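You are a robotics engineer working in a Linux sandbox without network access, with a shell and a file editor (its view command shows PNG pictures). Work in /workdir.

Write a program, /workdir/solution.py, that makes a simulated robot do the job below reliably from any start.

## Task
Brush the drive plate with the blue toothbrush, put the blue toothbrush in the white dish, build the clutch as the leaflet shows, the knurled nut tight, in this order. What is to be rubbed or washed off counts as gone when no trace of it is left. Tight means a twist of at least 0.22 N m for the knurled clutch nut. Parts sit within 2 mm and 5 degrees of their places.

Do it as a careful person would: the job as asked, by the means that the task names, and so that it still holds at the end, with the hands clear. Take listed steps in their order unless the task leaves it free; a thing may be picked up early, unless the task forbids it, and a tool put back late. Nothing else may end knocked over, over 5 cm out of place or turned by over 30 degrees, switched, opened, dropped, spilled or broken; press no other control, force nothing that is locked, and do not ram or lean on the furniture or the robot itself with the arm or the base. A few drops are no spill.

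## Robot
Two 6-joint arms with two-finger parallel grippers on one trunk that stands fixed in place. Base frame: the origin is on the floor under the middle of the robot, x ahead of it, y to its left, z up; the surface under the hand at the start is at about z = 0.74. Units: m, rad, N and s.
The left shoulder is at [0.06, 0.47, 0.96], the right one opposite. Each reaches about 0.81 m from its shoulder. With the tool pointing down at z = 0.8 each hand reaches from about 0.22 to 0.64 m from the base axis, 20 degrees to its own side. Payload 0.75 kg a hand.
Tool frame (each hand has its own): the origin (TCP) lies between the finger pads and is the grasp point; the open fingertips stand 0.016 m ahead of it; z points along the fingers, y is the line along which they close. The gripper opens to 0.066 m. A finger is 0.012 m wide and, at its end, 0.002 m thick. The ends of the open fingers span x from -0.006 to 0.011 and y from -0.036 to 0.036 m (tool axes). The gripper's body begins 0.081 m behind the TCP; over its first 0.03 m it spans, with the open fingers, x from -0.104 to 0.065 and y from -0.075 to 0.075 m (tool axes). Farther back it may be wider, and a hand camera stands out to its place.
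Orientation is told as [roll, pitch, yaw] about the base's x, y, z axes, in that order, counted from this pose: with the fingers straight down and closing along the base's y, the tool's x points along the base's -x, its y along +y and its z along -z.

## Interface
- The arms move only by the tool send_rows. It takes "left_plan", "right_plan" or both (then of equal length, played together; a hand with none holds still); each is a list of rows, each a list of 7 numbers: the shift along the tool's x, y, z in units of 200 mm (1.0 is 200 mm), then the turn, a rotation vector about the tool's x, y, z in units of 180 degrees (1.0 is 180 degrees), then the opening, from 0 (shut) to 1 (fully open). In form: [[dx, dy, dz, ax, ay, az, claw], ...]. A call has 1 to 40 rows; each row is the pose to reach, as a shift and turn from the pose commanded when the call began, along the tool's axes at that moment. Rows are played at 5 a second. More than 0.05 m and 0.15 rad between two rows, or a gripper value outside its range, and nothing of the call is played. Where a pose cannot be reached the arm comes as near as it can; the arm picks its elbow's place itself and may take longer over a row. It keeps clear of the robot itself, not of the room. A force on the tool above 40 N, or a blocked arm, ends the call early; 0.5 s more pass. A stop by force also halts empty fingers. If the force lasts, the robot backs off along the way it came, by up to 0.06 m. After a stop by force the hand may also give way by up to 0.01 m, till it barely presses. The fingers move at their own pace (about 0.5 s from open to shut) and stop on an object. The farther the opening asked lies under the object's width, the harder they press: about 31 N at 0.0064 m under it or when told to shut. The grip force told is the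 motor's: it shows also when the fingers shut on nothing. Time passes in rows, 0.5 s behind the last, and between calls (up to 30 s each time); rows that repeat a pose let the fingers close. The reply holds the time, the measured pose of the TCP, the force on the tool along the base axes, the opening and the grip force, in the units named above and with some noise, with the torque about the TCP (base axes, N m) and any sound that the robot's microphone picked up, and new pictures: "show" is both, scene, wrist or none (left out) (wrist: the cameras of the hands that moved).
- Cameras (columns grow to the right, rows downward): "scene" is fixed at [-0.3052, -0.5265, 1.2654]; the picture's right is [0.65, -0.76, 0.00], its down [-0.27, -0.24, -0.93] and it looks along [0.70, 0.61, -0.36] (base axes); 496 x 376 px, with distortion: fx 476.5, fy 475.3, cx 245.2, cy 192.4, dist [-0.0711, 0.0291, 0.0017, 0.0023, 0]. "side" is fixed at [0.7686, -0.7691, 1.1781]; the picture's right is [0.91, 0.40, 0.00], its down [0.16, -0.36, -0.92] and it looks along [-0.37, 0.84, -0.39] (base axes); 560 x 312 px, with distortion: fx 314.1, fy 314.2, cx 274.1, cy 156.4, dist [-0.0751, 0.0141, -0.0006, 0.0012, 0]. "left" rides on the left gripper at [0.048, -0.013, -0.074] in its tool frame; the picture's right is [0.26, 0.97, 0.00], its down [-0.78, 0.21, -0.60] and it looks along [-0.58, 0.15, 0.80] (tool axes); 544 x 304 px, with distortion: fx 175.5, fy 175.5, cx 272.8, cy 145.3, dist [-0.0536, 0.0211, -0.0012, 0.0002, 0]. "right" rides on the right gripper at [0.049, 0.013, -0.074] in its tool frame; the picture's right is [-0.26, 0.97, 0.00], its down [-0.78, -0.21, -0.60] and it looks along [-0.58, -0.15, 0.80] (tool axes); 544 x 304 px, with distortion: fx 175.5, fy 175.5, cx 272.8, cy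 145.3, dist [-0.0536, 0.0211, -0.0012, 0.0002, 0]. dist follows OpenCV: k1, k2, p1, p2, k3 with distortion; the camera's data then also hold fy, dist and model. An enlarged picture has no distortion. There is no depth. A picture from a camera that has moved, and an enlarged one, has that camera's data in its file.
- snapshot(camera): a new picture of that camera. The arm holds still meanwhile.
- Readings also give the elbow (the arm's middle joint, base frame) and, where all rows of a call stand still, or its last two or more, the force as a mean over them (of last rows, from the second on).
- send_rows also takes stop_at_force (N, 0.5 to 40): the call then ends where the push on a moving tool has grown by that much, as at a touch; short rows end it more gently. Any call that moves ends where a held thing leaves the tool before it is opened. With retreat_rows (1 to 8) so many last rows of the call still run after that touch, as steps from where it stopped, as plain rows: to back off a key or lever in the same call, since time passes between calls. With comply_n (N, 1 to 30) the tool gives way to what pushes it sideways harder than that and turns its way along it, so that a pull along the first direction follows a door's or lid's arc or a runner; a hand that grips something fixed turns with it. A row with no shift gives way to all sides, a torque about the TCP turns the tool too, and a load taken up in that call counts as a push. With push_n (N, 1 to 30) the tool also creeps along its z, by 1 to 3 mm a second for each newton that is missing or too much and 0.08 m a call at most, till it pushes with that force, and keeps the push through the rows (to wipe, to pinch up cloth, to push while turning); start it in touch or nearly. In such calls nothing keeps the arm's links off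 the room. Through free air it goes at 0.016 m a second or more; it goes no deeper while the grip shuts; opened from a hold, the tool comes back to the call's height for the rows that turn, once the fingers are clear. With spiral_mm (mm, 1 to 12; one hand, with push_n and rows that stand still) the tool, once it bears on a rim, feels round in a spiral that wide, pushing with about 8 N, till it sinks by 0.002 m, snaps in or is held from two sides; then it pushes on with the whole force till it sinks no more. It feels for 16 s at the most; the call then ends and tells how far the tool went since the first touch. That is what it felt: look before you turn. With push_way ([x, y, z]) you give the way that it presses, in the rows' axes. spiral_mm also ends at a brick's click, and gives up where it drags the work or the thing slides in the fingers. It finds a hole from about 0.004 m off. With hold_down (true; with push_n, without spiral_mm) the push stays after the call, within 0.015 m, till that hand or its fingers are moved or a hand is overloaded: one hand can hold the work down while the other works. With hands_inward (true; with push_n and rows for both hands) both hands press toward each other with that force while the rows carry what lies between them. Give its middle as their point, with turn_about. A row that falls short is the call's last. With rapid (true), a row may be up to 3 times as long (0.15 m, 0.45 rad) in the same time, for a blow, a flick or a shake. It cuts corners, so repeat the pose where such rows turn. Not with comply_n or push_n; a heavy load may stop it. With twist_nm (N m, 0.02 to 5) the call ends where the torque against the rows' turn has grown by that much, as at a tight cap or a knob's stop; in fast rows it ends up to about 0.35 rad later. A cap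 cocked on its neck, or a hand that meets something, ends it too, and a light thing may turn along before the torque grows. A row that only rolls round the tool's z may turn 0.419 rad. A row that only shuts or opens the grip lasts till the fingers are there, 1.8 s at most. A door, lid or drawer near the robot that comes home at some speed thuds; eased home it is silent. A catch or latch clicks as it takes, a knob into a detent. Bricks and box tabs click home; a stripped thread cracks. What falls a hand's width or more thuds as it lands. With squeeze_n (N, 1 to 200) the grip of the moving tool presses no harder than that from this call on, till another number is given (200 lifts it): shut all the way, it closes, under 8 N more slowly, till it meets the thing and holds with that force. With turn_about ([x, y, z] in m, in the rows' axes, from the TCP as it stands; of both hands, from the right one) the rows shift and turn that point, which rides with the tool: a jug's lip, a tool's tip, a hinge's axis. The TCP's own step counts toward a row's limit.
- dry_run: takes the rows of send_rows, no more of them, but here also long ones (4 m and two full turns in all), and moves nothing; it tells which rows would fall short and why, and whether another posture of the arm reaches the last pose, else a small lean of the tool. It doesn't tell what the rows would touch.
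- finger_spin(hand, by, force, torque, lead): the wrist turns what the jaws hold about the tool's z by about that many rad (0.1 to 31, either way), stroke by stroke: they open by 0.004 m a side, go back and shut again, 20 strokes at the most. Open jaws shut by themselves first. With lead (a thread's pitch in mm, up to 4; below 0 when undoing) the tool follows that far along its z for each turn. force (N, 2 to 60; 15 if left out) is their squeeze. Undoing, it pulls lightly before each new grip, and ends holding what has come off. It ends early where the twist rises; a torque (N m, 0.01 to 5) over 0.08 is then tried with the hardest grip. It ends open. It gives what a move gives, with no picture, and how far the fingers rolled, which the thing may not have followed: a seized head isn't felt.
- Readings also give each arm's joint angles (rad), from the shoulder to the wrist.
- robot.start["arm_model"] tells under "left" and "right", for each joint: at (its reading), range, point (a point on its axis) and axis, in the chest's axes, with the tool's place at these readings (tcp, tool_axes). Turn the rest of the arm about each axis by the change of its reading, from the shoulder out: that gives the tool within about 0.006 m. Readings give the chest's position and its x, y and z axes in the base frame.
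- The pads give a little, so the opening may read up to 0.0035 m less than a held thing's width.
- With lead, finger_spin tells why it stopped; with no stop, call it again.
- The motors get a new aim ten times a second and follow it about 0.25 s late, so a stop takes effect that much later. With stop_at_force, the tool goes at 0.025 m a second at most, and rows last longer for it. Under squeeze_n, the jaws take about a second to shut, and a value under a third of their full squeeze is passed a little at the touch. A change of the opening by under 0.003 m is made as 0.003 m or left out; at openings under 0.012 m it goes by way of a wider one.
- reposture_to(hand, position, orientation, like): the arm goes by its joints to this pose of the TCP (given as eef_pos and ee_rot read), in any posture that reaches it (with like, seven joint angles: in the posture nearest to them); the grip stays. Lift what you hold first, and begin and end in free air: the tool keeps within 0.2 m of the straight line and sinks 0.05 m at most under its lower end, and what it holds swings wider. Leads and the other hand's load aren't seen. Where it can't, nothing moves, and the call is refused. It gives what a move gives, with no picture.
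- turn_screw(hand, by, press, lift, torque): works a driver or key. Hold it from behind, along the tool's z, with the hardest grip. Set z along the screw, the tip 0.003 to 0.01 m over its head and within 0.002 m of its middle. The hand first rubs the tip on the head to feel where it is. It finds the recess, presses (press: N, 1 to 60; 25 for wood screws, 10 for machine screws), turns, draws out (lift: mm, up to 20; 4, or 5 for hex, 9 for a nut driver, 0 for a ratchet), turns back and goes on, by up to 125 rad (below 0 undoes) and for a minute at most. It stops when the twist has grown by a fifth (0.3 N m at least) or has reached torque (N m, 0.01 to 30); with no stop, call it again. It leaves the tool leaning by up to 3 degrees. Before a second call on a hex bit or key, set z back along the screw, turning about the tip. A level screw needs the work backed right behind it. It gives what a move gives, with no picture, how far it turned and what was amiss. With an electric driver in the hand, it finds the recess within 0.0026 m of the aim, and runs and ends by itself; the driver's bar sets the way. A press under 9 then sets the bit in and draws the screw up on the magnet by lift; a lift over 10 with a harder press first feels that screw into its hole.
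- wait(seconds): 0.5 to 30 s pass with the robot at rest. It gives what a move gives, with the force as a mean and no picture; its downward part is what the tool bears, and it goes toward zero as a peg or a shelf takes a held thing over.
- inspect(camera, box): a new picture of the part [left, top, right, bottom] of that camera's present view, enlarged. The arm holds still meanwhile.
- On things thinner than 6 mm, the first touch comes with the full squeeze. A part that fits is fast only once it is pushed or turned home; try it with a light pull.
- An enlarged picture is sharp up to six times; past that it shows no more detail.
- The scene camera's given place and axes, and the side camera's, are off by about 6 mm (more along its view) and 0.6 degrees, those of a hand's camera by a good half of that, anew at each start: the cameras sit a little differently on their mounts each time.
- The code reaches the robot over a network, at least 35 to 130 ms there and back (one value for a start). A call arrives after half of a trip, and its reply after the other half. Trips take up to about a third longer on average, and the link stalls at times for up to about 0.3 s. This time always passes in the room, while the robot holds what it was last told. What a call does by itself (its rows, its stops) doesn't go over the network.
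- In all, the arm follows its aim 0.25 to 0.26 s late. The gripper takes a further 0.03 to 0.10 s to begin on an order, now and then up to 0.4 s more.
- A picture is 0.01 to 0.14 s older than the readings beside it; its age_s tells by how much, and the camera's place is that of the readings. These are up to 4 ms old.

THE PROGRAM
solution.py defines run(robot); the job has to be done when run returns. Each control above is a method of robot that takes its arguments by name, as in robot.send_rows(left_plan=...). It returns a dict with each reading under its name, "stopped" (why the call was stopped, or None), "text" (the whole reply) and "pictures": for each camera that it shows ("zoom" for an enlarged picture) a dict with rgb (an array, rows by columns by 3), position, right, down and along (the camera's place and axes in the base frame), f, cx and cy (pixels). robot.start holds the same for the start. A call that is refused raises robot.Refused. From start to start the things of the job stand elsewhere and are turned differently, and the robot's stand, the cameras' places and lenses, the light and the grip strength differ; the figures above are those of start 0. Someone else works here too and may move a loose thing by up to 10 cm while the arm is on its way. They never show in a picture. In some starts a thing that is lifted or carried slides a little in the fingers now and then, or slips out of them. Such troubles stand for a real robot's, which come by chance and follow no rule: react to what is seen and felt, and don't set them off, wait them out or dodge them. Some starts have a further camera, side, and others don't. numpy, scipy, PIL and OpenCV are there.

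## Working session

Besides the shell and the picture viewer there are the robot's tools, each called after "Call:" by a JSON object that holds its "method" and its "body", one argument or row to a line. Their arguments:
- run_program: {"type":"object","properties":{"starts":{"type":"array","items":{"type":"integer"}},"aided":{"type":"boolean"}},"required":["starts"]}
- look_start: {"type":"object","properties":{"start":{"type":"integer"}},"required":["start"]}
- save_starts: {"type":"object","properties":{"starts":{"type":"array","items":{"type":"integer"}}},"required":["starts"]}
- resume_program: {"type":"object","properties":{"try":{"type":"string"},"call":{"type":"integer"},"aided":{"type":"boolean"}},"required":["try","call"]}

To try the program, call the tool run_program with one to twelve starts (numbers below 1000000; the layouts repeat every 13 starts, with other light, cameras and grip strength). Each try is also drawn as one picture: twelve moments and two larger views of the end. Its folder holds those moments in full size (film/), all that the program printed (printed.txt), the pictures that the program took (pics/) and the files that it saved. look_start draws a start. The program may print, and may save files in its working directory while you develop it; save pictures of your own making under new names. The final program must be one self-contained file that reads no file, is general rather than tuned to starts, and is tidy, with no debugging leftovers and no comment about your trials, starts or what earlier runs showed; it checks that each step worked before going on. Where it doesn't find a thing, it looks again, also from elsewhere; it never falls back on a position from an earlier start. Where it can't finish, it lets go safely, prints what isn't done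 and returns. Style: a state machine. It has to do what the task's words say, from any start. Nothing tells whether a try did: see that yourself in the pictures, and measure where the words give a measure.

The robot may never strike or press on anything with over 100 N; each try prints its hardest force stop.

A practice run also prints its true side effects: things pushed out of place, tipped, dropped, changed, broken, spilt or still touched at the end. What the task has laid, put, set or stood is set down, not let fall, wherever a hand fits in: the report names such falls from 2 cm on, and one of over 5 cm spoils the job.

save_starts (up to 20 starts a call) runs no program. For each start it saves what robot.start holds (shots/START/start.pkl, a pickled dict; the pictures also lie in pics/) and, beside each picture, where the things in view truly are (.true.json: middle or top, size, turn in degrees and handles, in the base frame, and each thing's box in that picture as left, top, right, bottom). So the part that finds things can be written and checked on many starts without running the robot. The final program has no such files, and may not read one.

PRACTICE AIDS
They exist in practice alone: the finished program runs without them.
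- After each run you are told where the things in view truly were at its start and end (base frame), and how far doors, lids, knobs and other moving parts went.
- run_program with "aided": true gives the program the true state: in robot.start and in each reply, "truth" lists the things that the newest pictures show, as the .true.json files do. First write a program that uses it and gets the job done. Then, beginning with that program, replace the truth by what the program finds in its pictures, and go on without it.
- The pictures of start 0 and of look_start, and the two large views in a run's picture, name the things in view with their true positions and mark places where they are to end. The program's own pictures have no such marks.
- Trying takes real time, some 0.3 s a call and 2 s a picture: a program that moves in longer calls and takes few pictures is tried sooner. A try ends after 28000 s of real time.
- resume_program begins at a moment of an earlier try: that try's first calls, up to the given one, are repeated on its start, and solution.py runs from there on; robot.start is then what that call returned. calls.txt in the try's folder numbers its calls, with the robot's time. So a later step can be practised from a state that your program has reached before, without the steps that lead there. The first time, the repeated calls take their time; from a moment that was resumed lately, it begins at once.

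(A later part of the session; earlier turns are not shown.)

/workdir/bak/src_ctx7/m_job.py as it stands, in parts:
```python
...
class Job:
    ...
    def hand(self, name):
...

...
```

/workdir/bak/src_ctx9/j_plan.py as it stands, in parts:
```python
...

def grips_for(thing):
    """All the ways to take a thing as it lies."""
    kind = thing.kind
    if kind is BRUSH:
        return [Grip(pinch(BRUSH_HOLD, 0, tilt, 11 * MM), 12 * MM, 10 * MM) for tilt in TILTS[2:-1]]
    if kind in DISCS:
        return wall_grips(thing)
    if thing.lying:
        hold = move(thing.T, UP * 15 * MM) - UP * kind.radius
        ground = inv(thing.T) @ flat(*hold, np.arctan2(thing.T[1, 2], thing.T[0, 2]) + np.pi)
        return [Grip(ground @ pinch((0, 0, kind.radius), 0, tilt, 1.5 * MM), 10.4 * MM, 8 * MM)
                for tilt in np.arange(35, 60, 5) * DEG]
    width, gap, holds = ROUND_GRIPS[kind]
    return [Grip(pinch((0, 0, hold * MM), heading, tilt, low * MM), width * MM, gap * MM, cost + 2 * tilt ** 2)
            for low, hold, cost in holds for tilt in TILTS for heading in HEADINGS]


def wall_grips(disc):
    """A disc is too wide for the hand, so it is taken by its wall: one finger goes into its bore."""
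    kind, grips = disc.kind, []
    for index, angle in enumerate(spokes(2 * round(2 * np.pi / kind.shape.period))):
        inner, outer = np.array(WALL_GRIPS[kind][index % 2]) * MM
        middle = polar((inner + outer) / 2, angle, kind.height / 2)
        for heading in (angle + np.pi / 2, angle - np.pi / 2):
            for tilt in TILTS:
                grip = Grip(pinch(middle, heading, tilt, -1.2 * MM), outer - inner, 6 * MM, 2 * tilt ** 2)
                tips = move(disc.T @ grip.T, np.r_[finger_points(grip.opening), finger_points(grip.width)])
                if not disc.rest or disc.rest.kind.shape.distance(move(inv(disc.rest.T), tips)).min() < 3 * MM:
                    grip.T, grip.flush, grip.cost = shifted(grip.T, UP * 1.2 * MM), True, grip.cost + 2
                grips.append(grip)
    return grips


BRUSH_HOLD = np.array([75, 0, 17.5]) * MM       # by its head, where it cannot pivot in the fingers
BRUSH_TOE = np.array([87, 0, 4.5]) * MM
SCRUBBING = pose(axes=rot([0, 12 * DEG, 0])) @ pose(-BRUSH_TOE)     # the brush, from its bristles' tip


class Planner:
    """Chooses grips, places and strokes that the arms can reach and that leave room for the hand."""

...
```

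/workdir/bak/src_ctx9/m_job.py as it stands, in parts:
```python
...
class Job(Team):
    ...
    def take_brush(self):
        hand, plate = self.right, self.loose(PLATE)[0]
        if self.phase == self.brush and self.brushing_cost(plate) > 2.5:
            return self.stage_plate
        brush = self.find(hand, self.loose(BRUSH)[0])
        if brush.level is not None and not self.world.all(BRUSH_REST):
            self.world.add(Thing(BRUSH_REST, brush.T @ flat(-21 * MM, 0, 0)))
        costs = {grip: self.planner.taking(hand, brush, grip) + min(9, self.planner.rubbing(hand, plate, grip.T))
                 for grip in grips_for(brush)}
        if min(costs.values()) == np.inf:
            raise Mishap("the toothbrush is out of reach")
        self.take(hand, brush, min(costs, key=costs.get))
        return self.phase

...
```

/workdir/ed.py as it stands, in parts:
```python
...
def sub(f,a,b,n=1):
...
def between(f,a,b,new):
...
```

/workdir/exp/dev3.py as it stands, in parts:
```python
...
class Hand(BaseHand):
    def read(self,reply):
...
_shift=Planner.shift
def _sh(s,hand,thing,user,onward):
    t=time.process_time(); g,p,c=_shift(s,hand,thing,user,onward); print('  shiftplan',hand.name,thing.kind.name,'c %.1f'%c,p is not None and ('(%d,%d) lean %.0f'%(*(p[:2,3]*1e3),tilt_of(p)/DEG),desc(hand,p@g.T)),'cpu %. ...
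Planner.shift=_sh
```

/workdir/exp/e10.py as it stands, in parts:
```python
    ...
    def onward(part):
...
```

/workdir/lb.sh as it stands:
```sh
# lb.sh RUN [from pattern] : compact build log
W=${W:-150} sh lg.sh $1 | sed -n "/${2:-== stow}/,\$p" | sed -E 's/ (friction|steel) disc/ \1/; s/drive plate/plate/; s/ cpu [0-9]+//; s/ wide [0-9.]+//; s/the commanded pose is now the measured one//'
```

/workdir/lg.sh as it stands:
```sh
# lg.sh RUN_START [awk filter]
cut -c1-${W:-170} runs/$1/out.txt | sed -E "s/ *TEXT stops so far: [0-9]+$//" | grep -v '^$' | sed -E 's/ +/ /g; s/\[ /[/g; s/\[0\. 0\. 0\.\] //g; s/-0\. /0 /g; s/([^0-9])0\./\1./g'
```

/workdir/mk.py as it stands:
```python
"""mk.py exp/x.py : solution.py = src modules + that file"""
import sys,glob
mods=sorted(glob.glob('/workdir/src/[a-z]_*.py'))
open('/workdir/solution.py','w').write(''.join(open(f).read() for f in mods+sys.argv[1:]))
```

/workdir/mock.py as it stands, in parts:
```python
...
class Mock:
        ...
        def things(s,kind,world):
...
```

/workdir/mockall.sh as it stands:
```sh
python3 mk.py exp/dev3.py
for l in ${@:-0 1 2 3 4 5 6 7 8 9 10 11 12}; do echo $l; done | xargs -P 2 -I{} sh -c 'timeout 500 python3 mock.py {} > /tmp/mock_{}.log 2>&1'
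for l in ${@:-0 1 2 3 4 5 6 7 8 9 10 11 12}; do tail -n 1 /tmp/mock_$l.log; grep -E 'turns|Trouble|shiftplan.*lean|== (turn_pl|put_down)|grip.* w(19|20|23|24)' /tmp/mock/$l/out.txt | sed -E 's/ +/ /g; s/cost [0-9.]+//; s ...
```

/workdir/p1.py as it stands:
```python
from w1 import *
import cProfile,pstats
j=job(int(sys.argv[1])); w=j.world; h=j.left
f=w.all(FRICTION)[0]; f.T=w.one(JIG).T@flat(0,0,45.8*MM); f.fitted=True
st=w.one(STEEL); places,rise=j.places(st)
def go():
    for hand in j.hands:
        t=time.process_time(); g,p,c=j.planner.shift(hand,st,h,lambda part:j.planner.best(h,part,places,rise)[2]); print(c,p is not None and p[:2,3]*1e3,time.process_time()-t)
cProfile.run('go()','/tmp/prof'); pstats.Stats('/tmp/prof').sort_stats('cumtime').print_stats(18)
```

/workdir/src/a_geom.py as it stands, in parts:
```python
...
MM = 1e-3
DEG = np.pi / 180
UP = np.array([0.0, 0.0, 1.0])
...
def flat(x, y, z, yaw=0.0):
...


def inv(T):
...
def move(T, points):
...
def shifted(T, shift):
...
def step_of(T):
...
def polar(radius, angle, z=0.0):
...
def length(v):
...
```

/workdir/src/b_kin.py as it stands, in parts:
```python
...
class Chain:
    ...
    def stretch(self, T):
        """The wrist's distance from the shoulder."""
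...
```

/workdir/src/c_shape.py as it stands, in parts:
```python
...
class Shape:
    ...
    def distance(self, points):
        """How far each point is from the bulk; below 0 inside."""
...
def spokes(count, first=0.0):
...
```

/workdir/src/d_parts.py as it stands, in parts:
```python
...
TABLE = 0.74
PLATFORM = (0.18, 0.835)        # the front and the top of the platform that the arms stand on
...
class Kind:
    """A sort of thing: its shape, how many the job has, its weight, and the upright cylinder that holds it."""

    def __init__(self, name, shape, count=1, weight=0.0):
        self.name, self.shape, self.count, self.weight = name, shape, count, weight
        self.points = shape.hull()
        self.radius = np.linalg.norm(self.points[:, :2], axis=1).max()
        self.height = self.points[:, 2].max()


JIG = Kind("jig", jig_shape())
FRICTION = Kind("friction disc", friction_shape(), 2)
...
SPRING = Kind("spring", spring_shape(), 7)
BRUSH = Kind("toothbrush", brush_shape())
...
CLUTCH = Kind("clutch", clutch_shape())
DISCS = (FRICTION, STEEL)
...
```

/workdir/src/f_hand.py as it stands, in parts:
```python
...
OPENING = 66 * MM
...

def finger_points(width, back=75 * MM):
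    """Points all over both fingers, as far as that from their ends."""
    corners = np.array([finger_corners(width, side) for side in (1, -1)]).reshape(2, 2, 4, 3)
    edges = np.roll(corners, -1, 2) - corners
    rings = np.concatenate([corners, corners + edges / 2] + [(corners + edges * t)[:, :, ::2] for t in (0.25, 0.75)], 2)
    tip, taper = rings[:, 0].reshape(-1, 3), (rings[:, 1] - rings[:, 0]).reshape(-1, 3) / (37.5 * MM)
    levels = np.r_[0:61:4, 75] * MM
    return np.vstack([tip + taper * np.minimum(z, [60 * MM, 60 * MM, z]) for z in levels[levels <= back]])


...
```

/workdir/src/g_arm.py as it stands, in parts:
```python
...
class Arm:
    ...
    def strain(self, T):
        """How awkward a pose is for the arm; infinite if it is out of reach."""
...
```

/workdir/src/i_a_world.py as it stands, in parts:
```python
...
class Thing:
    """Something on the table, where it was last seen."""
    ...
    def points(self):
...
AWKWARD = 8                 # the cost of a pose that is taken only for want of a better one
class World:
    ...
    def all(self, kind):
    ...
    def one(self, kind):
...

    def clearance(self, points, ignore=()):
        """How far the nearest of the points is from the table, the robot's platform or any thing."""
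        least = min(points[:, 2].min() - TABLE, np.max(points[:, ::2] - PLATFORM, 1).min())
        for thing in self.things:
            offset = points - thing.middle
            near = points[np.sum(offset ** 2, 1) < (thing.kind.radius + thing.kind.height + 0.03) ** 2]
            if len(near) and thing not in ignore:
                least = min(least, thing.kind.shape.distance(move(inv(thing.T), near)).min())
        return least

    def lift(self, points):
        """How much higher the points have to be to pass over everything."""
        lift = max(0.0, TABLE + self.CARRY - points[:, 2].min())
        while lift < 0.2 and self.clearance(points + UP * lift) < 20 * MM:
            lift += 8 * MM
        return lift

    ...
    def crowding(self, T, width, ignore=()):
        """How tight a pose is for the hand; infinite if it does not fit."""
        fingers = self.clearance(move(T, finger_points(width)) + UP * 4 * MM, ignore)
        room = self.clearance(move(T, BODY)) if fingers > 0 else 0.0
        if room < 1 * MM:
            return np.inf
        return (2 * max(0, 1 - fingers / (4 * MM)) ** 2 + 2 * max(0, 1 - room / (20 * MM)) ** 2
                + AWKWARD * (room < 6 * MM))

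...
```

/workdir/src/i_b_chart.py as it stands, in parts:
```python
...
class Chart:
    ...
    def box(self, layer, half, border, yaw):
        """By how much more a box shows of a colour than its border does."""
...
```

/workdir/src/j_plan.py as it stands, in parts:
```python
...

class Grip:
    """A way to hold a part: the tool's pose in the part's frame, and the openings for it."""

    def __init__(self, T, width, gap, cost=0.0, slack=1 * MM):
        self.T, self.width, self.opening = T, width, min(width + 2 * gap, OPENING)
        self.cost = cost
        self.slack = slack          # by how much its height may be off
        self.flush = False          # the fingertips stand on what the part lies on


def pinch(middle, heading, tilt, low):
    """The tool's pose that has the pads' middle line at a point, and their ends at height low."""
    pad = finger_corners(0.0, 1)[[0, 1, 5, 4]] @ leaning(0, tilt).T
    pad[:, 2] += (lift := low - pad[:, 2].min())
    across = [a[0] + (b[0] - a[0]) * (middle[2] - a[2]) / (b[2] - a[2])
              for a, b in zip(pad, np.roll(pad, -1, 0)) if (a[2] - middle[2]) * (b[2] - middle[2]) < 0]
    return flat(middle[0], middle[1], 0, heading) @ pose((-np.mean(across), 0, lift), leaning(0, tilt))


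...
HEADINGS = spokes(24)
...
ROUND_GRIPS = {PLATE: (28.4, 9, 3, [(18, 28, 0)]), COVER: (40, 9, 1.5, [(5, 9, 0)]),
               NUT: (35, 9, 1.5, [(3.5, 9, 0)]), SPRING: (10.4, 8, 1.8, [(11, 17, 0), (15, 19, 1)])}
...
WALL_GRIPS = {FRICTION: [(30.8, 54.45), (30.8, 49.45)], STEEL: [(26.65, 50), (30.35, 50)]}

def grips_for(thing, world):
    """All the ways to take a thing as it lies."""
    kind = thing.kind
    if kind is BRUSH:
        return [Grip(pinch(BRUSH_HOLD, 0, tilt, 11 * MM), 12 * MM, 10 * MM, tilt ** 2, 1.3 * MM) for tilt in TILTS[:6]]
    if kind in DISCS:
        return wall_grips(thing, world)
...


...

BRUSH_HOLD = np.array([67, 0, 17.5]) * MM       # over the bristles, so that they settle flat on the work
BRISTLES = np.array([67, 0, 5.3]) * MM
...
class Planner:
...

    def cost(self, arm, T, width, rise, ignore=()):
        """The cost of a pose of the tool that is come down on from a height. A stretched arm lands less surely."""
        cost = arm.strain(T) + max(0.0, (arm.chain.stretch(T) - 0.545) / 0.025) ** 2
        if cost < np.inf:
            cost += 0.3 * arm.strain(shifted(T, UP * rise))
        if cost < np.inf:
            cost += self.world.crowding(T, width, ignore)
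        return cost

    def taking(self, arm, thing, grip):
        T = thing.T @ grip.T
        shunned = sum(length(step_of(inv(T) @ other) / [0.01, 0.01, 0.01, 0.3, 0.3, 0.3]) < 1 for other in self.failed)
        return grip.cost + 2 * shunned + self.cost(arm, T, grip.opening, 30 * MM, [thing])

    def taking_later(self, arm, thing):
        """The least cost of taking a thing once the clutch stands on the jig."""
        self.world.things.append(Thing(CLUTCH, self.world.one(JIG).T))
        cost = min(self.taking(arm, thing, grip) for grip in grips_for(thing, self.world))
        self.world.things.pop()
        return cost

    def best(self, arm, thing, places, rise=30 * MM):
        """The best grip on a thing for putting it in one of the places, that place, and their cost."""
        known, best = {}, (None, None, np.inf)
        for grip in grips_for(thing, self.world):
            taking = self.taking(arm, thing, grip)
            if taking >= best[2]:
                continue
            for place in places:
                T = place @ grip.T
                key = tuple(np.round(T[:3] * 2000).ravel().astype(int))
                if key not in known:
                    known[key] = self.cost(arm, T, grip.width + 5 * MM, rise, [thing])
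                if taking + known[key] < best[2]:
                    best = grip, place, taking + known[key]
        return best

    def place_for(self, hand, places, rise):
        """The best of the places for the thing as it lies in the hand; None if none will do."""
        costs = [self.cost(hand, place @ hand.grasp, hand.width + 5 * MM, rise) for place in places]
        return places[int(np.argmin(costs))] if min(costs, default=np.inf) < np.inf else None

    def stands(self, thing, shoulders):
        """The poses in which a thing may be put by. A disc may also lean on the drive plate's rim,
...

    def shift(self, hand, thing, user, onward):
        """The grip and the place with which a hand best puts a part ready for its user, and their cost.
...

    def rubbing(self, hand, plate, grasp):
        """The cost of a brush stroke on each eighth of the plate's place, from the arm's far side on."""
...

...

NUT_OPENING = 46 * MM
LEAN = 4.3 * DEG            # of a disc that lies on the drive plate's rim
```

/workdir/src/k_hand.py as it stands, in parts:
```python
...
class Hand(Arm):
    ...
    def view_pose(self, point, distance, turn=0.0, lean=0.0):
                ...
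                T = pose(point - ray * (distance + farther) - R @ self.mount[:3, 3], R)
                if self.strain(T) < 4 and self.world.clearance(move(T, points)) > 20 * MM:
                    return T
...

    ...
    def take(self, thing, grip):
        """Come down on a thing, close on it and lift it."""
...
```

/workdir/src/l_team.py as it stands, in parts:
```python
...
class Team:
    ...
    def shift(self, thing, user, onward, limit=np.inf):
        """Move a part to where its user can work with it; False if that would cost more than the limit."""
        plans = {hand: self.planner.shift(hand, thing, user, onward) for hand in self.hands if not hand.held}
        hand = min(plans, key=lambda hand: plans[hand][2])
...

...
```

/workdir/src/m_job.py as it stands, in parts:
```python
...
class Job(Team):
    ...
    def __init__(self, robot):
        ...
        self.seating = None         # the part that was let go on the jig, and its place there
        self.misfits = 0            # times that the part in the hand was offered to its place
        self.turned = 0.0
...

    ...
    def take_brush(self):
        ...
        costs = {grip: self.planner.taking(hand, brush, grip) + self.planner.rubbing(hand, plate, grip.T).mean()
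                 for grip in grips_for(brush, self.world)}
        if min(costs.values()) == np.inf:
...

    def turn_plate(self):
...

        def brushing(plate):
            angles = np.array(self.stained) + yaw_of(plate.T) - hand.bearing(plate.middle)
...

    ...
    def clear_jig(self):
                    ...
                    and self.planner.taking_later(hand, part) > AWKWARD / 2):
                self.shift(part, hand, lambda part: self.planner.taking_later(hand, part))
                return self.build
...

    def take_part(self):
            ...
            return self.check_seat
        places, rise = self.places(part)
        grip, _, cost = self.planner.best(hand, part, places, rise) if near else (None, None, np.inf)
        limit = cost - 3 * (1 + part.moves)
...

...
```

```bash
cd /workdir && cat > e1.py <<'E'
from ed import *
sub('f_hand.py','def finger_points(','@cache\ndef finger_points(')
between('i_a_world.py','    def clearance(','    def lift(','''    def clearance(self, points, ignore=(), enough=20 * MM):
        """How far the nearest of the points is from the table, the robot's platform or any thing."""
        low, high = points.min(0), points.max(0)
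        least = min(enough, low[2] - TABLE)
        if low[0] < PLATFORM[0] + least:
            least = min(least, np.max(points[:, ::2] - PLATFORM, 1).min())
        for thing in self.things:
            kind, place = thing.kind, thing.T[:3, 3]
            if thing not in ignore and length(place - place.clip(low, high)) < kind.reach + least:
                local = (points - place) @ thing.T[:3, :3]
                near = local[np.all(np.abs(local - kind.box[0]) < kind.box[1] + max(least, 0.0), 1)]
                least = min(least, kind.shape.distance(near).min()) if len(near) else least
        return least

''')
sub('i_a_world.py','self.clearance(move(T, finger_points(width)) + UP * 4 * MM, ignore)','self.clearance(move(T, finger_points(width)) + UP * 4 * MM, ignore, 4 * MM)')
sub('i_a_world.py','''        return (2 * max(0, 1 - fingers / (4 * MM)) ** 2 + 2 * max(0, 1 - room / (20 * MM)) ** 2
                + AWKWARD * (room < 6 * MM))''','''        return 2 * (1 - fingers / (4 * MM)) ** 2 + 2 * (1 - room / (20 * MM)) ** 2 + AWKWARD * (room < 6 * MM)''')
sub('k_hand.py','self.world.clearance(move(T, points)) > 20 * MM','self.world.clearance(move(T, points)) >= 20 * MM')
sub('d_parts.py','''        self.height = self.points[:, 2].max()
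''','''        self.height = self.points[:, 2].max()
        self.reach = np.hypot(self.radius, self.height)
        self.box = (self.points.max(0) + self.points.min(0)) / 2, np.ptp(self.points, axis=0) / 2
''')
sub('d_parts.py','its weight, and the upright cylinder that holds it.','its weight and its extent.')
between('j_plan.py','class Grip:','def pinch(','''class Grip:
    """A way to hold a part: the tool's pose in the part's frame, and the openings for it."""

    def __init__(self, T, width, gap, cost=0.0, slack=1 * MM, flush=False):
        self.T, self.width, self.opening = T, width, min(width + 2 * gap, OPENING)
        self.cost = cost
        self.slack = slack          # by how much its height may be off
        self.flush = flush          # the fingertips stand on what the part lies on


''')
between('j_plan.py','def grips_for(','BRUSH_HOLD =','''def grips_for(thing):
    """All the ways to take a thing as it lies, the best first."""
    if thing.lying and thing.kind is SPRING:
        hold = move(thing.T, UP * 15 * MM) - UP * SPRING.radius
        ground = inv(thing.T) @ flat(*hold, np.arctan2(thing.T[1, 2], thing.T[0, 2]) + np.pi)
        return [Grip(ground @ pinch((0, 0, SPRING.radius), 0, tilt, 1.5 * MM), 10.4 * MM, 8 * MM)
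                for tilt in np.arange(35, 60, 5) * DEG]
    return usual_grips(thing.kind)


@cache
def usual_grips(kind):
    if kind is BRUSH:
        grips = [Grip(pinch(BRUSH_HOLD, 0, tilt, 11 * MM), 12 * MM, 10 * MM, tilt ** 2, 1.3 * MM) for tilt in TILTS[:6]]
    elif kind in DISCS:
        grips = wall_grips(kind)
    else:
        width, gap, slack, holds = ROUND_GRIPS[kind]
        grips = [Grip(pinch((0, 0, hold * MM), heading, tilt, low * MM), width * MM, gap * MM,
                      cost + 2 * tilt ** 2, slack * MM)
                 for low, hold, cost in holds for tilt in TILTS for heading in HEADINGS]
    return sorted(grips, key=lambda grip: grip.cost)


def wall_grips(kind):
    """A disc is too wide for the hand, so it is taken by its wall: one finger goes into its bore.
    The hold is sure only where the fingertips reach below the disc or stand square on the ground.
    At a tooth, only a well slanted finger keeps clear of the jig's stud."""
    below = max(1.2 * MM, 4 * MM - kind.height)
    for index, angle in enumerate(spokes(2 * round(2 * np.pi / kind.shape.period))):
        inner, outer = np.array(WALL_GRIPS[kind][index % 2]) * MM
        middle = polar((inner + outer) / 2, angle, kind.height / 2)
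        for heading, tilt in product((angle + np.pi / 2, angle - np.pi / 2), TILTS):
            cost = 3 * (index % 2) + 2 * tilt ** 2 + 1.5 * (inner < 28 * MM and tilt < 33 * DEG)
            yield Grip(pinch(middle, heading, tilt, -below), outer - inner, 5.5 * MM, cost)
            yield Grip(pinch(middle, heading, tilt, 0), outer - inner, 5.5 * MM,
                       cost + 4 + AWKWARD * min(2.0, tilt / TILTS[1]), flush=True)


''')
between('j_plan.py','    def cost(self','    def place_for(','''    def cost(self, arm, T, width, rise, ignore=()):
        """The cost of a pose of the tool that is come down on from a height. A stretched arm lands less surely."""
        cost = arm.strain(T)
        if cost < np.inf:
            cost += 0.3 * arm.strain(shifted(T, UP * rise)) + max(0.0, (arm.chain.stretch(T) - 0.545) / 0.025) ** 2
        if cost < np.inf:
            cost += self.world.crowding(T, width, ignore)
        return cost

    def taking(self, arm, thing, grip):
        T = thing.T @ grip.T
        cost = grip.cost + self.cost(arm, T, grip.opening, 30 * MM, [thing])
        if cost < np.inf and thing.kind in DISCS and not grip.flush:
            tips = np.r_[finger_points(grip.opening, 12 * MM), finger_points(grip.width, 12 * MM)]
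            room = self.world.clearance(move(T, tips), [thing], 3 * MM)
            cost += (2 - room / (1.5 * MM)) ** 2 if room > 0.5 * MM else np.inf
        return cost + sum(2 for other in self.failed if length(step_of(inv(T) @ other) / ALIKE) < 1)

    def taking_later(self, arm, thing):
        """The least cost of taking a thing once the clutch stands on the jig."""
        self.world.things.append(Thing(CLUTCH, self.world.one(JIG).T))
        cost = self.best(arm, thing, lambda grip: (0.0, None))[2]
        self.world.things.pop()
        return cost

    def placing(self, arm, thing, places, rise=30 * MM):
        """A function that tells for a grip on the thing the least cost of the places, and that place."""
        @cache
        def cost(numbers, width):
            return self.cost(arm, np.reshape(numbers, (4, 4)), width + 5 * MM, rise, [thing])

        return cache(lambda grip: min(((cost(tuple((place @ grip.T).round(5).ravel()), grip.width), place)
                                       for place in places), key=lambda option: option[0], default=(np.inf, None)))

    def best(self, arm, thing, placing, limit=np.inf):
        """The best grip on a thing for placing it, the place, and their cost, if that is below the limit."""
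        best = None, None, np.inf
        for grip in grips_for(thing):
            if grip.cost >= limit:
                break
            if grip.cost + arm.strain(thing.T @ grip.T) < limit and grip.cost + placing(grip)[0] < limit:
                cost = self.taking(arm, thing, grip) + placing(grip)[0]
                if cost < limit:
                    best, limit = (grip, placing(grip)[1], cost), cost
        return best

''')
between('j_plan.py','    def shift(self','    def rubbing(','''    def shift(self, hand, thing, user, onward, limit=np.inf):
        """The grip and the place with which a hand best puts a part ready for its user, and their cost.
        onward(part, limit) tells the cost of the work that is to follow."""
        best, period = (None, None, np.inf), thing.kind.shape.period or HEADINGS[1]
        least = self.best(hand, thing, lambda grip: (0.0, None), limit)[2]
        for stand, first in product(self.stands(thing, [hand.chain.shoulder, user.chain.shoulder]),
                                    np.arange(0, period - 0.01, max(HEADINGS[1], period / 12))):
            if least >= limit:
                break
            places = [stand @ flat(0, 0, 0, yaw) for yaw in spokes(round(2 * np.pi / period), first)]
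            self.world.things.remove(thing)
            later = onward(Thing(thing.kind, places[0]), limit - least)
            self.world.things.append(thing)
            if later < limit - least:
                placing = self.placing(hand, thing, [shifted(place, UP * MM) for place in places])
                grip, place, cost = self.best(hand, thing, placing, limit - later)
                if grip:
                    best, limit = (grip, shifted(place, -UP * MM), later + cost), later + cost - 0.1
        return best

''')
sub('j_plan.py','''NUT_OPENING = 46 * MM
''','''ALIKE = np.repeat([10 * MM, 0.3], 3)        # poses that differ by less count as the same
NUT_OPENING = 46 * MM
''')
sub('l_team.py','self.planner.shift(hand, thing, user, onward) for hand','self.planner.shift(hand, thing, user, onward, limit) for hand')
sub('m_job.py','grips_for(brush, self.world)','grips_for(brush)')
sub('m_job.py','def brushing(plate):','def brushing(plate, _):')
sub('m_job.py','lambda part: self.planner.taking_later(hand, part))','lambda part, _: self.planner.taking_later(hand, part))')
between('m_job.py','        places, rise = self.places(part)\n        grip, _, cost','        self.misfits = 0','''        placing = self.planner.placing(hand, part, *self.places(part))
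        grip, _, cost = self.planner.best(hand, part, placing) if near else (None, None, np.inf)
        limit = cost - 3 * (1 + part.moves)
        if limit < 1 or not self.shift(part, hand, lambda part, limit: self.planner.best(hand, part, placing, limit)[2], limit):
            self.take(hand, part, grip)
''')
s=open('exp/dev3.py').read()
s=s.replace("def _sh(s,hand,thing,user,onward):","def _sh(s,hand,thing,user,onward,limit=np.inf):").replace("_shift(s,hand,thing,user,onward)","_shift(s,hand,thing,user,onward,limit)")
open('exp/dev3.py','w').write(s)
E
python3 e1.py; sed -i 's/st=w.one(STEEL); places,rise=j.places(st)/st=w.one(STEEL); pl=j.planner.placing(h,st,*j.places(st))/; s/lambda part:j.planner.best(h,part,places,rise)\[2\]/lambda part,l:j.planner.best(h,part,pl,l)[2]/' p1.py; python3 p1.py 4 | cut -c1-140 | grep -v '^$' | head -16
```

```text
7.576077953178343 [263.7  52.5] 7.328917884
5.708431684372831 [441.   5.] 4.376302572
Fri Dec 25 00:58:08 2026    /tmp/prof
         10788858 function calls (10783929 primitive calls) in 11.935 seconds
   Ordered by: cumulative time
   List reduced from 217 to 18 due to restriction <18>
   ncalls  tottime  percall  cumtime  percall filename:lineno(function)
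        1    0.000    0.000   11.935   11.935 {built-in method builtins.exec}
        1    0.000    0.000   11.935   11.935 <string>:1(<module>)
        1    0.000    0.000   11.935   11.935 /workdir/p1.py:6(go)
        2    0.006    0.003   11.934    5.967 /workdir/src/j_plan.py:151(shift)
      165    0.106    0.001   11.859    0.072 /workdir/src/j_plan.py:125(best)
       88    0.000    0.000    8.995    0.102 /workdir/p1.py:8(<lambda>)
     9721    0.042    0.000    7.707    0.001 /workdir/src/j_plan.py:91(cost)
     6625    0.047    0.000    7.316    0.001 /workdir/src/j_plan.py:100(taking)
    20552    1.531    0.000    6.082    0.000 /workdir/src/i_a_world.py:92(clearance)
```

```bash
cd /workdir && time sh mockall.sh
```

```text
0 time 1310 calls 553 pics 148 The job is done.
  left t10 h 10 .543 w24 ;  left t40 h 29 .567 w23 ;  left t10 h -18 .436 w24 ; turns tilt 0 range 270;
0.3 3.5 0.5 0.7 1.1 0.7 0.3 0.1 0.0 0.6 0.9 0.1 0.0 
1 time 1570 calls 678 pics 163 The job is done.
 right spring c 2.9 ('(410,60) lean 0', 't35 h 34 .541') cpu 1;  left t40 h 16 .563 w24 ; right steel disc c 10.4 ('(404,-19) lean 4', 't36 h 50 .466') cpu 3; right t40 h 16 .578 w23 ;  left t43 h 43 .525 w23 ;  left t35 h -43 .491 w24 ; left drive plate c 6.4 ('(510,410) lean 0', 't40 h-113 .518') cpu 3; right drive plate c 3.1 ('(410,-39) lean 0', 't10 h 54 .536') cpu 1; turns tilt 45 range 80;
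3.1 3.1 3.4 inf 2.7 1.4 1.2 2.0 2.6 4.6 6.1 6.8 2.6 2.7 
2 time 1350 calls 567 pics 152 The job is done.
 left spring c 1.4 ('(450,420) lean 0', 't18 h 82 .390') cpu 1;  left t10 h -19 .481 w24 ;  left t40 h 41 .564 w23 ;  left t10 h 8 .465 w24 ; turns tilt 0 range 270;
0.3 3.2 0.3 0.1 0.0 0.0 0.2 0.2 0.4 0.8 1.1 0.6 0.0 
3 time 1507 calls 623 pics 163 The job is done.
 left spring c 7.2 ('(370,210) lean 0', 't45 h 130 .513') cpu 0;  left t25 h -3 .537 w24 ; right steel disc c 8.0 ('(378,-10) lean 4', 't48 h -54 .464') cpu 2; right steel disc c 8.0 ('(378,-10) lean 4', 't48 h -54 .464') cpu 1; right t45 h -8 .568 w23 ;  left t43 h 59 .543 w23 ;  left t18 h 22 .540 w24 ; left drive plate c 2.8 ('(390,-20) lean 0', 't30 h -49 .531') cpu 2; right drive plate c 0.9 ('(390,-49) lean 0', 't10 h -37 .508') cpu 1; turns tilt 35 range 140;
0.6 2.8 0.6 inf 0.6 0.2 0.2 0.4 0.8 1.5 1.7 2.1 1.0 1.3 
4 time 1276 calls 548 pics 148 The job is done.
  left t10 h -20 .458 w24 ; left t45 h 41 .571 w23 ;  left t 0 h 3 .451 w24 ; turns tilt 0 range 270;
0.3 4.2 0.5 0.4 2.7 1.0 1.3 0.1 0.0 0.6 0.7 0.1 0.2 
5 time 1388 calls 576 pics 154 The job is done.
== turn_plate t=520 cpu 3 ; left drive plate c 3.5 ('(380,30) lean 0', 't 0 h -81 .545') cpu 1; left drive plate c 3.5 ('(380,30) lean 0', 't 0 h -81 .545') cpu 0;  left t10 h 17 .497 w24 ; left t40 h 10 .560 w23 ;  left t10 h -3 .474 w24 ; turns tilt 0 range 270;
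0.3 6.1 0.3 0.0 0.1 0.0 0.1 0.2 0.3 0.6 1.1 0.1 2.6 
6 time 1275 calls 550 pics 148 The job is done.
  left t10 h 9 .452 w24 ; left t50 h 36 .573 w23 ;  left t10 h -23 .452 w24 ; turns tilt 0 range 270;
0.3 5.1 0.4 0.3 1.2 0.1 0.0 0.0 0.1 0.8 0.9 0.2 0.7 
7 time 1357 calls 569 pics 154 The job is done.
  left t10 h 24 .548 w24 ; right steel disc c 4.8 ('(449,-25) lean 4', 't14 h -15 .533') cpu 5; right steel disc c 4.8 ('(449,-25) lean 4', 't14 h -15 .533') cpu 4; right t18 h -27 .544 w23 ;  left t32 h 25 .546 w23 ;  left t10 h 20 .473 w24 ; turns tilt 0 range 270;
0.3 3.0 0.3 1.6 0.9 0.6 0.0 0.2 0.7 0.9 1.2 0.6 3.5 
8 time 1360 calls 569 pics 154 The job is done.
  left t10 h 24 .536 w24 ; right steel disc c 6.0 ('(318,-38) lean 4', 't31 h 91 .551') cpu 3; right t35 h -45 .559 w23 ;  left t14 h -1 .523 w20 ;  left t10 h 2 .443 w24 ; turns tilt 0 range 270;
0.3 3.6 0.4 1.4 1.0 0.0 0.1 0.6 0.7 1.1 1.2 0.5 0.2 
9 time 1435 calls 593 pics 159 The job is done.
  left t10 h 9 .550 w24 ; right steel disc c 5.1 ('(326,-6) lean 4', 't31 h 62 .523') cpu 4; right t35 h -40 .534 w23 ;  left t43 h 63 .525 w23 ;  left t10 h 24 .537 w24 ; left drive plate c 1.5 ('(290,40) lean 0', 't25 h-118 .533') cpu 2; right drive plate c 0.5 ('(300,0) lean 0', 't 0 h 27 .530') cpu 1; turns tilt 0 range 270;
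0.3 3.1 0.3 inf 0.4 1.8 0.0 0.1 0.5 0.5 0.9 1.2 0.5 0.9 
10 time 1243 calls 541 pics 148 The job is done.
  left t10 h 33 .473 w24 ; left t50 h 22 .574 w23 ;  left t 0 h 23 .415 w24 ; turns tilt 0 range 270;
0.3 5.9 0.6 0.3 0.1 0.0 0.0 0.0 0.6 1.3 1.3 0.0 0.7 
11 time 1387 calls 577 pics 154 The job is done.
  left t10 h 8 .501 w24 ; right steel disc c 5.3 ('(331,-31) lean 4', 't34 h 78 .528') cpu 3; right steel disc c 5.3 ('(331,-31) lean 4', 't34 h 78 .528') cpu 2; right t35 h -35 .556 w23 ;  left t37 h -46 .514 w23 ;  left t10 h -26 .486 w24 ; turns tilt 0 range 270;
0.3 26.0 3.1 0.3 0.1 0.0 0.0 0.0 0.1 0.4 0.4 1.1 0.4 0.2 
12 time 1339 calls 567 pics 152 The job is done.
 left knurled nut c 1.4 ('(460,590) lean 0', 't18 h -77 .408') cpu 1;  left t10 h 4 .496 w24 ; left t45 h 58 .568 w23 ;  left t10 h 14 .492 w24 ; turns tilt 0 range 270;
0.3 4.0 0.3 0.5 0.0 0.0 0.1 0.2 0.3 0.7 0.9 0.2 0.0 
real	1m36.078s
user	2m56.152s
sys	0m1.164s
```

```bash
cd /workdir && cp -r src bak/src_ctx13a && python3 mk.py exp/dev3.py
```

```text
(no output)
```

Call:
{"method": "run_program", "body": {
  "starts": [40,42,43,45],
  "aided": true
}}

```text
start 40: the program ran to its end; ended at 1894 s after 772 calls; force stops 0; side effects: none; picture: runs/031_start40/film.png
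truly, at the start (base frame, m): blue toothbrush middle [0.496, -0.244, 0.755], turned 8.0 degrees; drive plate middle [0.462, -0.095, 0.757], turned 88.0 degrees; brush dish top [0.587, -0.354, 0.744], turned -98.0 degrees; friction disc middle [0.712, 0.212, 0.756], turned -92.0 degrees; steel disc middle [0.697, -0.146, 0.755], turned -104.0 degrees; friction disc middle [0.658, 0.427, 0.756], turned -95.0 degrees; clutch spring middle [0.639, 0.319, 0.751], turned 85.0 degrees; clutch spring middle [0.52, 0.155, 0.751], turned 108.0 degrees; clutch spring middle [0.475, 0.053, 0.751], turned -147.0 degrees; clutch spring middle [0.593, -0.034, 0.751], turned -94.0 degrees; clutch spring middle [0.451, 0.093, 0.751], turned 21.0 degrees; clutch spring middle [0.409, 0.363, 0.751], turned -124.0 degrees; clutch spring middle [0.529, 0.0, 0.751], turned -37.0 degrees; spring cover middle [0.546, 0.243, 0.746], turned -2.0 degrees; knurled clutch nut middle [0.453, 0.307, 0.747], turned -17.0 degrees; brush rest middle [0.475, -0.247, 0.748], turned 8.0 degrees
truly, at the end (base frame, m): blue toothbrush middle [0.593, -0.354, 0.748], turned -8.0 degrees; drive plate middle [0.62, 0.071, 0.809], turned -92.0 degrees; brush dish top [0.587, -0.354, 0.744], turned -98.0 degrees; friction disc middle [0.62, 0.07, 0.788], turned -90.0 degrees; steel disc middle [0.62, 0.07, 0.791], turned -150.0 degrees; friction disc middle [0.62, 0.07, 0.793], turned -90.0 degrees; clutch spring middle [0.607, 0.106, 0.806], turned 27.0 degrees; clutch spring middle [0.616, 0.033, 0.806], turned -162.0 degrees; clutch spring middle [0.588, 0.05, 0.806], turned 151.0 degrees; clutch spring middle [0.64, 0.103, 0.806], turned -166.0 degrees; clutch spring middle [0.549, 0.431, 0.751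], turned 75.0 degrees; clutch spring middle [0.409, 0.363, 0.751], turned -124.0 degrees; clutch spring middle [0.584, 0.082, 0.806], turned -19.0 degrees; spring cover middle [0.546, 0.243, 0.746], turned -2.0 degrees; knurled clutch nut middle [0.453, 0.307, 0.747], turned -17.0 degrees; brush rest middle [0.475, -0.247, 0.748], turned 8.0 degrees

start 42: the program ran to its end; ended at 2026 s after 835 calls; force stops 0; side effects: none; picture: runs/031_start42/film.png
truly, at the start (base frame, m): blue toothbrush middle [0.435, -0.189, 0.755], turned -3.0 degrees; drive plate middle [0.454, -0.068, 0.757], turned 21.0 degrees; brush dish top [0.545, -0.323, 0.744], turned -106.0 degrees; friction disc middle [0.654, 0.312, 0.756], turned -79.0 degrees; steel disc middle [0.649, -0.062, 0.755], turned -66.0 degrees; friction disc middle [0.682, 0.483, 0.756], turned -88.0 degrees; clutch spring middle [0.707, 0.148, 0.751], turned 50.0 degrees; clutch spring middle [0.6, 0.462, 0.751], turned 157.0 degrees; clutch spring middle [0.648, 0.401, 0.751], turned -102.0 degrees; clutch spring middle [0.546, 0.233, 0.751], turned -17.0 degrees; clutch spring middle [0.427, 0.371, 0.751], turned 124.0 degrees; clutch spring middle [0.546, 0.371, 0.751], turned 95.0 degrees; clutch spring middle [0.494, 0.241, 0.751], turned 51.0 degrees; spring cover middle [0.414, 0.114, 0.746], turned -153.0 degrees; knurled clutch nut middle [0.396, 0.325, 0.747], turned -102.0 degrees; brush rest middle [0.414, -0.188, 0.748], turned -3.0 degrees
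truly, at the end (base frame, m): blue toothbrush middle [0.552, -0.326, 0.748], turned -24.0 degrees; drive plate middle [0.57, 0.12, 0.809], turned -90.0 degrees; brush dish top [0.545, -0.323, 0.744], turned -106.0 degrees; friction disc middle [0.571, 0.12, 0.793], turned -90.0 degrees; steel disc middle [0.57, 0.12, 0.791], turned 30.0 degrees; friction disc middle [0.571, 0.12, 0.788], turned -135.0 degrees; clutch spring middle [0.608, 0.126, 0.806], turned 3.0 degrees; clutch spring middle [0.557, 0.156, 0.806], turned -118.0 degrees; clutch spring middle [0.534, 0.132, 0.806], turned -18.0 degrees; clutch spring middle [0.599, 0.094, 0.806], turned -161.0 degrees; clutch spring middle [0.589, 0.153, 0.806], turned 125.0 degrees; clutch spring middle [0.568, 0.082, 0.806], turned 141.0 degrees; spring cover middle [0.569, 0.12, 0.823], turned -78.0 degrees; knurled clutch nut middle [0.57, 0.12, 0.837], turned -46.0 degrees; white dish middle [0.545, -0.323, 0.75], turned -106.0 degrees; brush rest middle [0.414, -0.188, 0.748], turned -3.0 degrees

start 43: the program ran to its end; ended at 1574 s after 597 calls; force stops 0; side effects: none; picture: runs/031_start43/film.png
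truly, at the start (base frame, m): blue toothbrush middle [0.382, -0.129, 0.755], turned 5.0 degrees; drive plate middle [0.346, 0.005, 0.757], turned 114.0 degrees; brush dish top [0.435, -0.24, 0.744], turned -85.0 degrees; friction disc middle [0.489, 0.344, 0.756], turned -109.0 degrees; steel disc middle [0.556, -0.021, 0.755], turned -92.0 degrees; friction disc middle [0.534, 0.527, 0.756], turned -98.0 degrees; clutch spring middle [0.331, 0.445, 0.751], turned 17.0 degrees; clutch spring middle [0.332, 0.385, 0.751], turned -80.0 degrees; clutch spring middle [0.613, 0.165, 0.751], turned -99.0 degrees; clutch spring middle [0.54, 0.062, 0.751], turned -153.0 degrees; clutch spring middle [0.554, 0.442, 0.751], turned 57.0 degrees; clutch spring middle [0.593, 0.324, 0.751], turned -24.0 degrees; clutch spring middle [0.619, 0.099, 0.751], turned -145.0 degrees; spring cover middle [0.29, 0.178, 0.746], turned 156.0 degrees; knurled clutch nut middle [0.385, 0.309, 0.747], turned 5.0 degrees; brush rest middle [0.361, -0.131, 0.748], turned 5.0 degrees
truly, at the end (base frame, m): blue toothbrush middle [0.437, -0.24, 0.748], turned 13.0 degrees; drive plate middle [0.314, 0.024, 0.757], turned 98.0 degrees; brush dish top [0.435, -0.24, 0.744], turned -85.0 degrees; friction disc middle [0.47, 0.171, 0.788], turned -136.0 degrees; steel disc middle [0.471, 0.17, 0.791], turned -30.0 degrees; friction disc middle [0.547, 0.491, 0.753], turned -96.0 degrees; clutch spring middle [0.331, 0.445, 0.751], turned 17.0 degrees; clutch spring middle [0.332, 0.385, 0.751], turned -80.0 degrees; clutch spring middle [0.613, 0.165, 0.751], turned -99.0 degrees; clutch spring middle [0.54, 0.062, 0.751], turned -153.0 degrees; clutch spring middle [0.547, 0.395, 0.746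], turned -173.0 degrees; clutch spring middle [0.593, 0.324, 0.751], turned -24.0 degrees; clutch spring middle [0.619, 0.099, 0.751], turned -145.0 degrees; spring cover middle [0.29, 0.178, 0.746], turned 156.0 degrees; knurled clutch nut middle [0.385, 0.309, 0.747], turned 5.0 degrees; wooden rest middle [0.533, 0.527, 0.747], turned -97.0 degrees

start 45: the program ran to its end; ended at 1455 s after 628 calls; force stops 0; side effects: none; picture: runs/031_start45/film.png
truly, at the start (base frame, m): blue toothbrush middle [0.465, -0.189, 0.755], turned 17.0 degrees; drive plate middle [0.339, -0.005, 0.757], turned -13.0 degrees; brush dish top [0.481, -0.346, 0.744], turned -78.0 degrees; friction disc middle [0.508, 0.296, 0.756], turned -107.0 degrees; steel disc middle [0.525, -0.071, 0.755], turned -101.0 degrees; friction disc middle [0.528, 0.487, 0.756], turned -106.0 degrees; clutch spring middle [0.355, 0.419, 0.751], turned -110.0 degrees; clutch spring middle [0.571, 0.395, 0.751], turned 54.0 degrees; clutch spring middle [0.367, 0.595, 0.751], turned 98.0 degrees; clutch spring middle [0.607, 0.345, 0.751], turned 94.0 degrees; clutch spring middle [0.401, 0.343, 0.751], turned 13.0 degrees; clutch spring middle [0.361, 0.107, 0.751], turned -177.0 degrees; clutch spring middle [0.604, 0.126, 0.751], turned -35.0 degrees; spring cover middle [0.333, 0.221, 0.746], turned -107.0 degrees; knurled clutch nut middle [0.323, 0.326, 0.747], turned -62.0 degrees; brush rest middle [0.445, -0.195, 0.748], turned 17.0 degrees
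truly, at the end (base frame, m): blue toothbrush middle [0.487, -0.345, 0.748], turned 20.0 degrees; drive plate middle [0.47, 0.12, 0.809], turned -90.0 degrees; brush dish top [0.481, -0.346, 0.744], turned -78.0 degrees; friction disc middle [0.47, 0.119, 0.788], turned -134.0 degrees; steel disc middle [0.47, 0.12, 0.791], turned -31.0 degrees; friction disc middle [0.47, 0.12, 0.793], turned -135.0 degrees; clutch spring middle [0.467, 0.083, 0.806], turned -35.0 degrees; clutch spring middle [0.433, 0.131, 0.806], turned 26.0 degrees; clutch spring middle [0.489, 0.153, 0.806], turned 38.0 degrees; clutch spring middle [0.497, 0.095, 0.806], turned 64.0 degrees; clutch spring middle [0.438, 0.098, 0.806], turned -20.0 degrees; clutch spring middle [0.455, 0.156, 0.806], turned -162.0 degrees; clutch spring middle [0.508, 0.126, 0.806], turned -65.0 degrees; spring cover middle [0.47, 0.121, 0.823], turned -112.0 degrees; knurled clutch nut middle [0.47, 0.12, 0.837], turned -59.0 degrees; wooden rest middle [0.528, 0.487, 0.747], turned -106.0 degrees
```

```bash
cd /workdir; W=130 sh lb.sh 031_start43 '== stow' | awk '/== take_part.*steel/{p=1} p' | head -110 | cut -c1-125
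```

```text
== take_part t=977 steel
 107 sight steel .90 287 [-.6 .1 -.2 -.1 .1 27.6] T(556,-21,15) d[4 -4 0] y-92/28 t0
 108 sight disc rest .59 54 [1.6 .2 -.3 .1 -.1 9.5] 
 cost 4.8== shift t=983 
 shiftplan left steel c inf False
 shiftplan right steel c inf False
 grip left t50 h 40 s.569 w23 
 109 sight steel .82 202 [1.3 -.2 1.1 -.5 -.4 -.1] T(556,-21,15) d[6 -3 1] y-92/27 t0
 take [-.8 -1.3 .6] [-3.9 5. 2.8] w34.1
 take [.4 1.4 -1.5] [-3.3 5.7 2.6] w34.1
 take [.9 -1.1 1. ] [-4.2 5.1 3.1] w34.1
 closed [1.7 -2.3 2.2] [-4.8 5.2 1.1] w22.2
 110 hold steel .85 175 [.1 -.8 1.6 -.6 -.3 1.2] w22.2 T(554,-18,43) d[4 -4 0] y-92/29 t0
== fit_part t=1002 steel
 place t49 h 96 s.515
 TEXT stopped in row 10 (left hand): the held thing left the tool; 
Trouble: the steel slipped out of the hand.
== recover t=1005 
== take_part t=1008 steel
 111 sight steel .96 301 [-7.6 -29.9 -5.5 -5.8 9.5 -10.7] T(549,53,10) d[4 -4 1] y-70/49 t11
 cost 4.3== shift t=1013 
 shiftplan left steel c inf False
 shiftplan right steel c inf False
 grip left t29 h -28 s.552 w20 
 112 sight steel .88 217 [-.7 .1 -.5 .1 -.1 -.2] T(549,53,10) d[4 -5 0] y-70/49 t11
 take [.2 0 -.7] [-4.2 4.1 2.2] w30.9
 closed [1. -.9 -1.2] [3.8 -3.1 -.1] w19.2
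 113 hold steel .82 156 [-.6 -1.7 .3 -1. .2 -.8] w19.2 T(547,56,39) d[3 -5 0] y-70/48 t11
== fit_part t=1031 steel
 place t17 h 12 s.463
 114 hold steel .76 145 [-.3 -.1 0 0 .1 .2] w19.2 T(470,171,115) d[4 -4 -1] y-29/91 t0
 115 hold steel .77 147 [0 .1 .1 0 -.1 -.1] w19.2 T(472,169,68) d[4 -3 -1] y-30/90 t5
 116 sight jig .72 87 [-1. -.1 -.3 -.1 -.6 -.3] 
 disc [.97 -1.25 .1 ] yaw -.1 dip 5.0 [-1.4 .6 11.4]
 disc [-.04 -.83 .43] yaw -.3 dip 5.0 [. -.5 6.1]
 disc [.5 -.91 .83] yaw -.8 dip 5.0 [. -2.1 4.6]
 disc [-.89 -.31 .64] yaw -.3 dip 5.0 [-3.6 .7 5.5]
 disc [-.7 -.5 .82] yaw -.2 dip 5.0 [-1.9 1.4 6.3]
== check_seat t=1075 
 117 sight steel .82 140 [-.6 -.9 -.5 . -.3 0 ] T(471,170,51) d[4 -4 0] y-30/90 t0
== take_part t=1075 friction
== search t=1075 
 127 sight friction .39 105 [.1 1.8 -2.5 1.4 .9 -9.3] T(547,491,13) d[4 -3 0] y-96/-9 t12
Trouble: no friction is to be found.
== recover t=1174 
== take_part t=1174 friction
== search t=1174 
 149 sight friction .50 133 [.4 1.3 -1.5 3.2 2.5 -6.3] T(547,491,13) d[4 -3 1] y-96/-6 t12
 150 sight disc rest .27 28 [1.5 -4.9 .1 . 0 .4] 
 151 sight friction .49 129 [. .2 -1.2 3.2 2.7 .2] T(547,491,13) d[4 -3 1] y-96/-6 t12
== search t=1272 
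 153 sight friction .45 120 [2.1 -.3 -1.4 3.2 2.6 -8.1] T(547,491,13) d[4 -3 1] y-96/-8 t12
 158 sight friction .34 92 [2.6 4.5 4. 2.3 .6 -10.6] T(547,491,13) d[6 1 -7] y-96/-11 t12
 168 sight friction .54 143 [-.9 2.8 -1.3 3.4 2.8 -6.3] T(547,491,13) d[4 -3 1] y-96/-6 t12
 cost .6 grip left t10 h 82 s.530 w24 
 169 sight friction .36 70 [-.7 .5 -2.3 2.2 1.8 1.4] T(547,491,13) d[4 -3 0] y-96/-5 t12
Trouble: the friction is not where it was.
== recover t=1370 
== take_part t=1371 friction
 170 sight friction .40 106 [-1.1 .5 -2.1 1.6 1.3 -2.9] T(547,491,13) d[3 -3 0] y-96/-9 t12
== search t=1375 
 172 sight friction .35 94 [.2 1.4 -1.7 2.1 1.1 -9.2] T(547,491,13) d[2 -2 1] y-96/-9 t12
 177 sight friction .35 92 [2.6 4.7 4.7 1.9 .7 -8.9] T(547,491,13) d[6 2 -7] y-96/-9 t12
 187 sight friction .52 137 [-.8 2.7 -1.4 3.2 2.7 -6.4] T(547,491,13) d[4 -3 1] y-96/-6 t12
 cost .7 grip left t10 h 81 s.445 w24 
 188 sight friction .39 66 [-.3 -1.6 -3. 2.7 2.2 -.7] T(547,491,13) d[4 -5 0] y-96/-7 t12
Trouble: the friction is not where it was.
== recover t=1472 
== take_part t=1474 friction
 189 sight friction .51 134 [-.1 0 -1.1 3.1 2.8 . ] T(547,491,13) d[4 -4 1] y-96/-6 t12
 cost .7 grip left t10 h -98 s.540 w24 
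 190 sight friction .25 41 [-.8 2.6 -2.7 .2 1.4 1.9] T(547,491,13) d[4 -1 0] y-96/-4 t12
Trouble: the friction is not where it was.
== recover t=1483 
== take_part t=1485 friction
 191 sight friction .52 138 [-.4 .2 -1.5 3.2 2.8 . ] T(547,491,13) d[4 -4 2] y-96/-6 t12
 cost .7 grip left t10 h -99 s.456 w24 
 192 sight friction .24 50 [-2.4 2.8 -2.1 1.3 1.3 3.8] T(547,491,13) d[2 -1 0] y-96/-3 t12
Trouble: the friction is not where it was.
== recover t=1495 
== take_part t=1497 friction
 193 sight friction .52 137 [.2 0 -.4 3.3 2.8 .2] T(547,491,13) d[5 -4 2] y-96/-6 t12
 cost 1.9 grip left t30 h -98 s.557 w24 
 194 sight friction .21 42 [-.4 4. -5.9 .9 0 0 ] T(547,491,13) d[5 0 -3] y-96/-6 t12
Trouble: the friction is not where it was.
== recover t=1507 
== take_part t=1509 friction
 195 sight friction .49 129 [-.2 .2 -.9 3.4 2.5 . ] T(547,491,13) d[4 -4 2] y-96/-6 t12
== search t=1514 
 197 sight friction .52 138 [2.5 .3 -.7 3.1 2.5 -6.4] T(547,491,13) d[5 -4 2] y-96/-6 t12
 cost 1.9 grip left t30 h 83 s.530 w24 
 198 sight friction .29 61 [-.4 1. -1.9 1. 1.7 2.3] T(547,491,13) d[4 -3 0] y-96/-4 t12
Trouble: the friction is not where it was.
== recover t=1528 
== take_part t=1530 friction
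 199 sight friction .52 137 [.3 -.1 -.6 3.3 2.7 -.1] T(547,491,13) d[5 -4 2] y-96/-6 t12
 cost 2.1 grip left t30 h 81 s.446 w24 
 200 sight friction .22 41 [-1. .9 1.3 .4 1.1 -.4] T(547,491,13) d[4 -4 4] y-96/-7 t12
Trouble: the friction is not where it was.
== recover t=1540 
== take_part t=1542 friction
 201 sight friction .54 143 [-.1 .3 -.8 3. 2.7 -.1] T(547,491,13) d[5 -4 2] y-96/-6 t12
 cost 2.0 grip left t30 h-100 s.477 w24 
 202 sight friction .28 68 [4.2 5.6 -9.1 .8 .6 1.3] T(547,491,13) d[10 1 -7] y-96/-5 t12
Trouble: the friction is not where it was.
== recover t=1553 
== take_part t=1555 friction
 203 sight friction .52 137 [-.1 -.1 -.3 3.3 2.7 .1] T(547,491,13) d[5 -5 2] y-96/-6 t12
 cost 2.3 grip left t25 h -56 s.484 w24 
 204 sight friction .22 39 [-.9 2.7 -3.3 2.2 .7 .2] T(547,491,13) d[4 -2 -1] y-96/-6 t12
```

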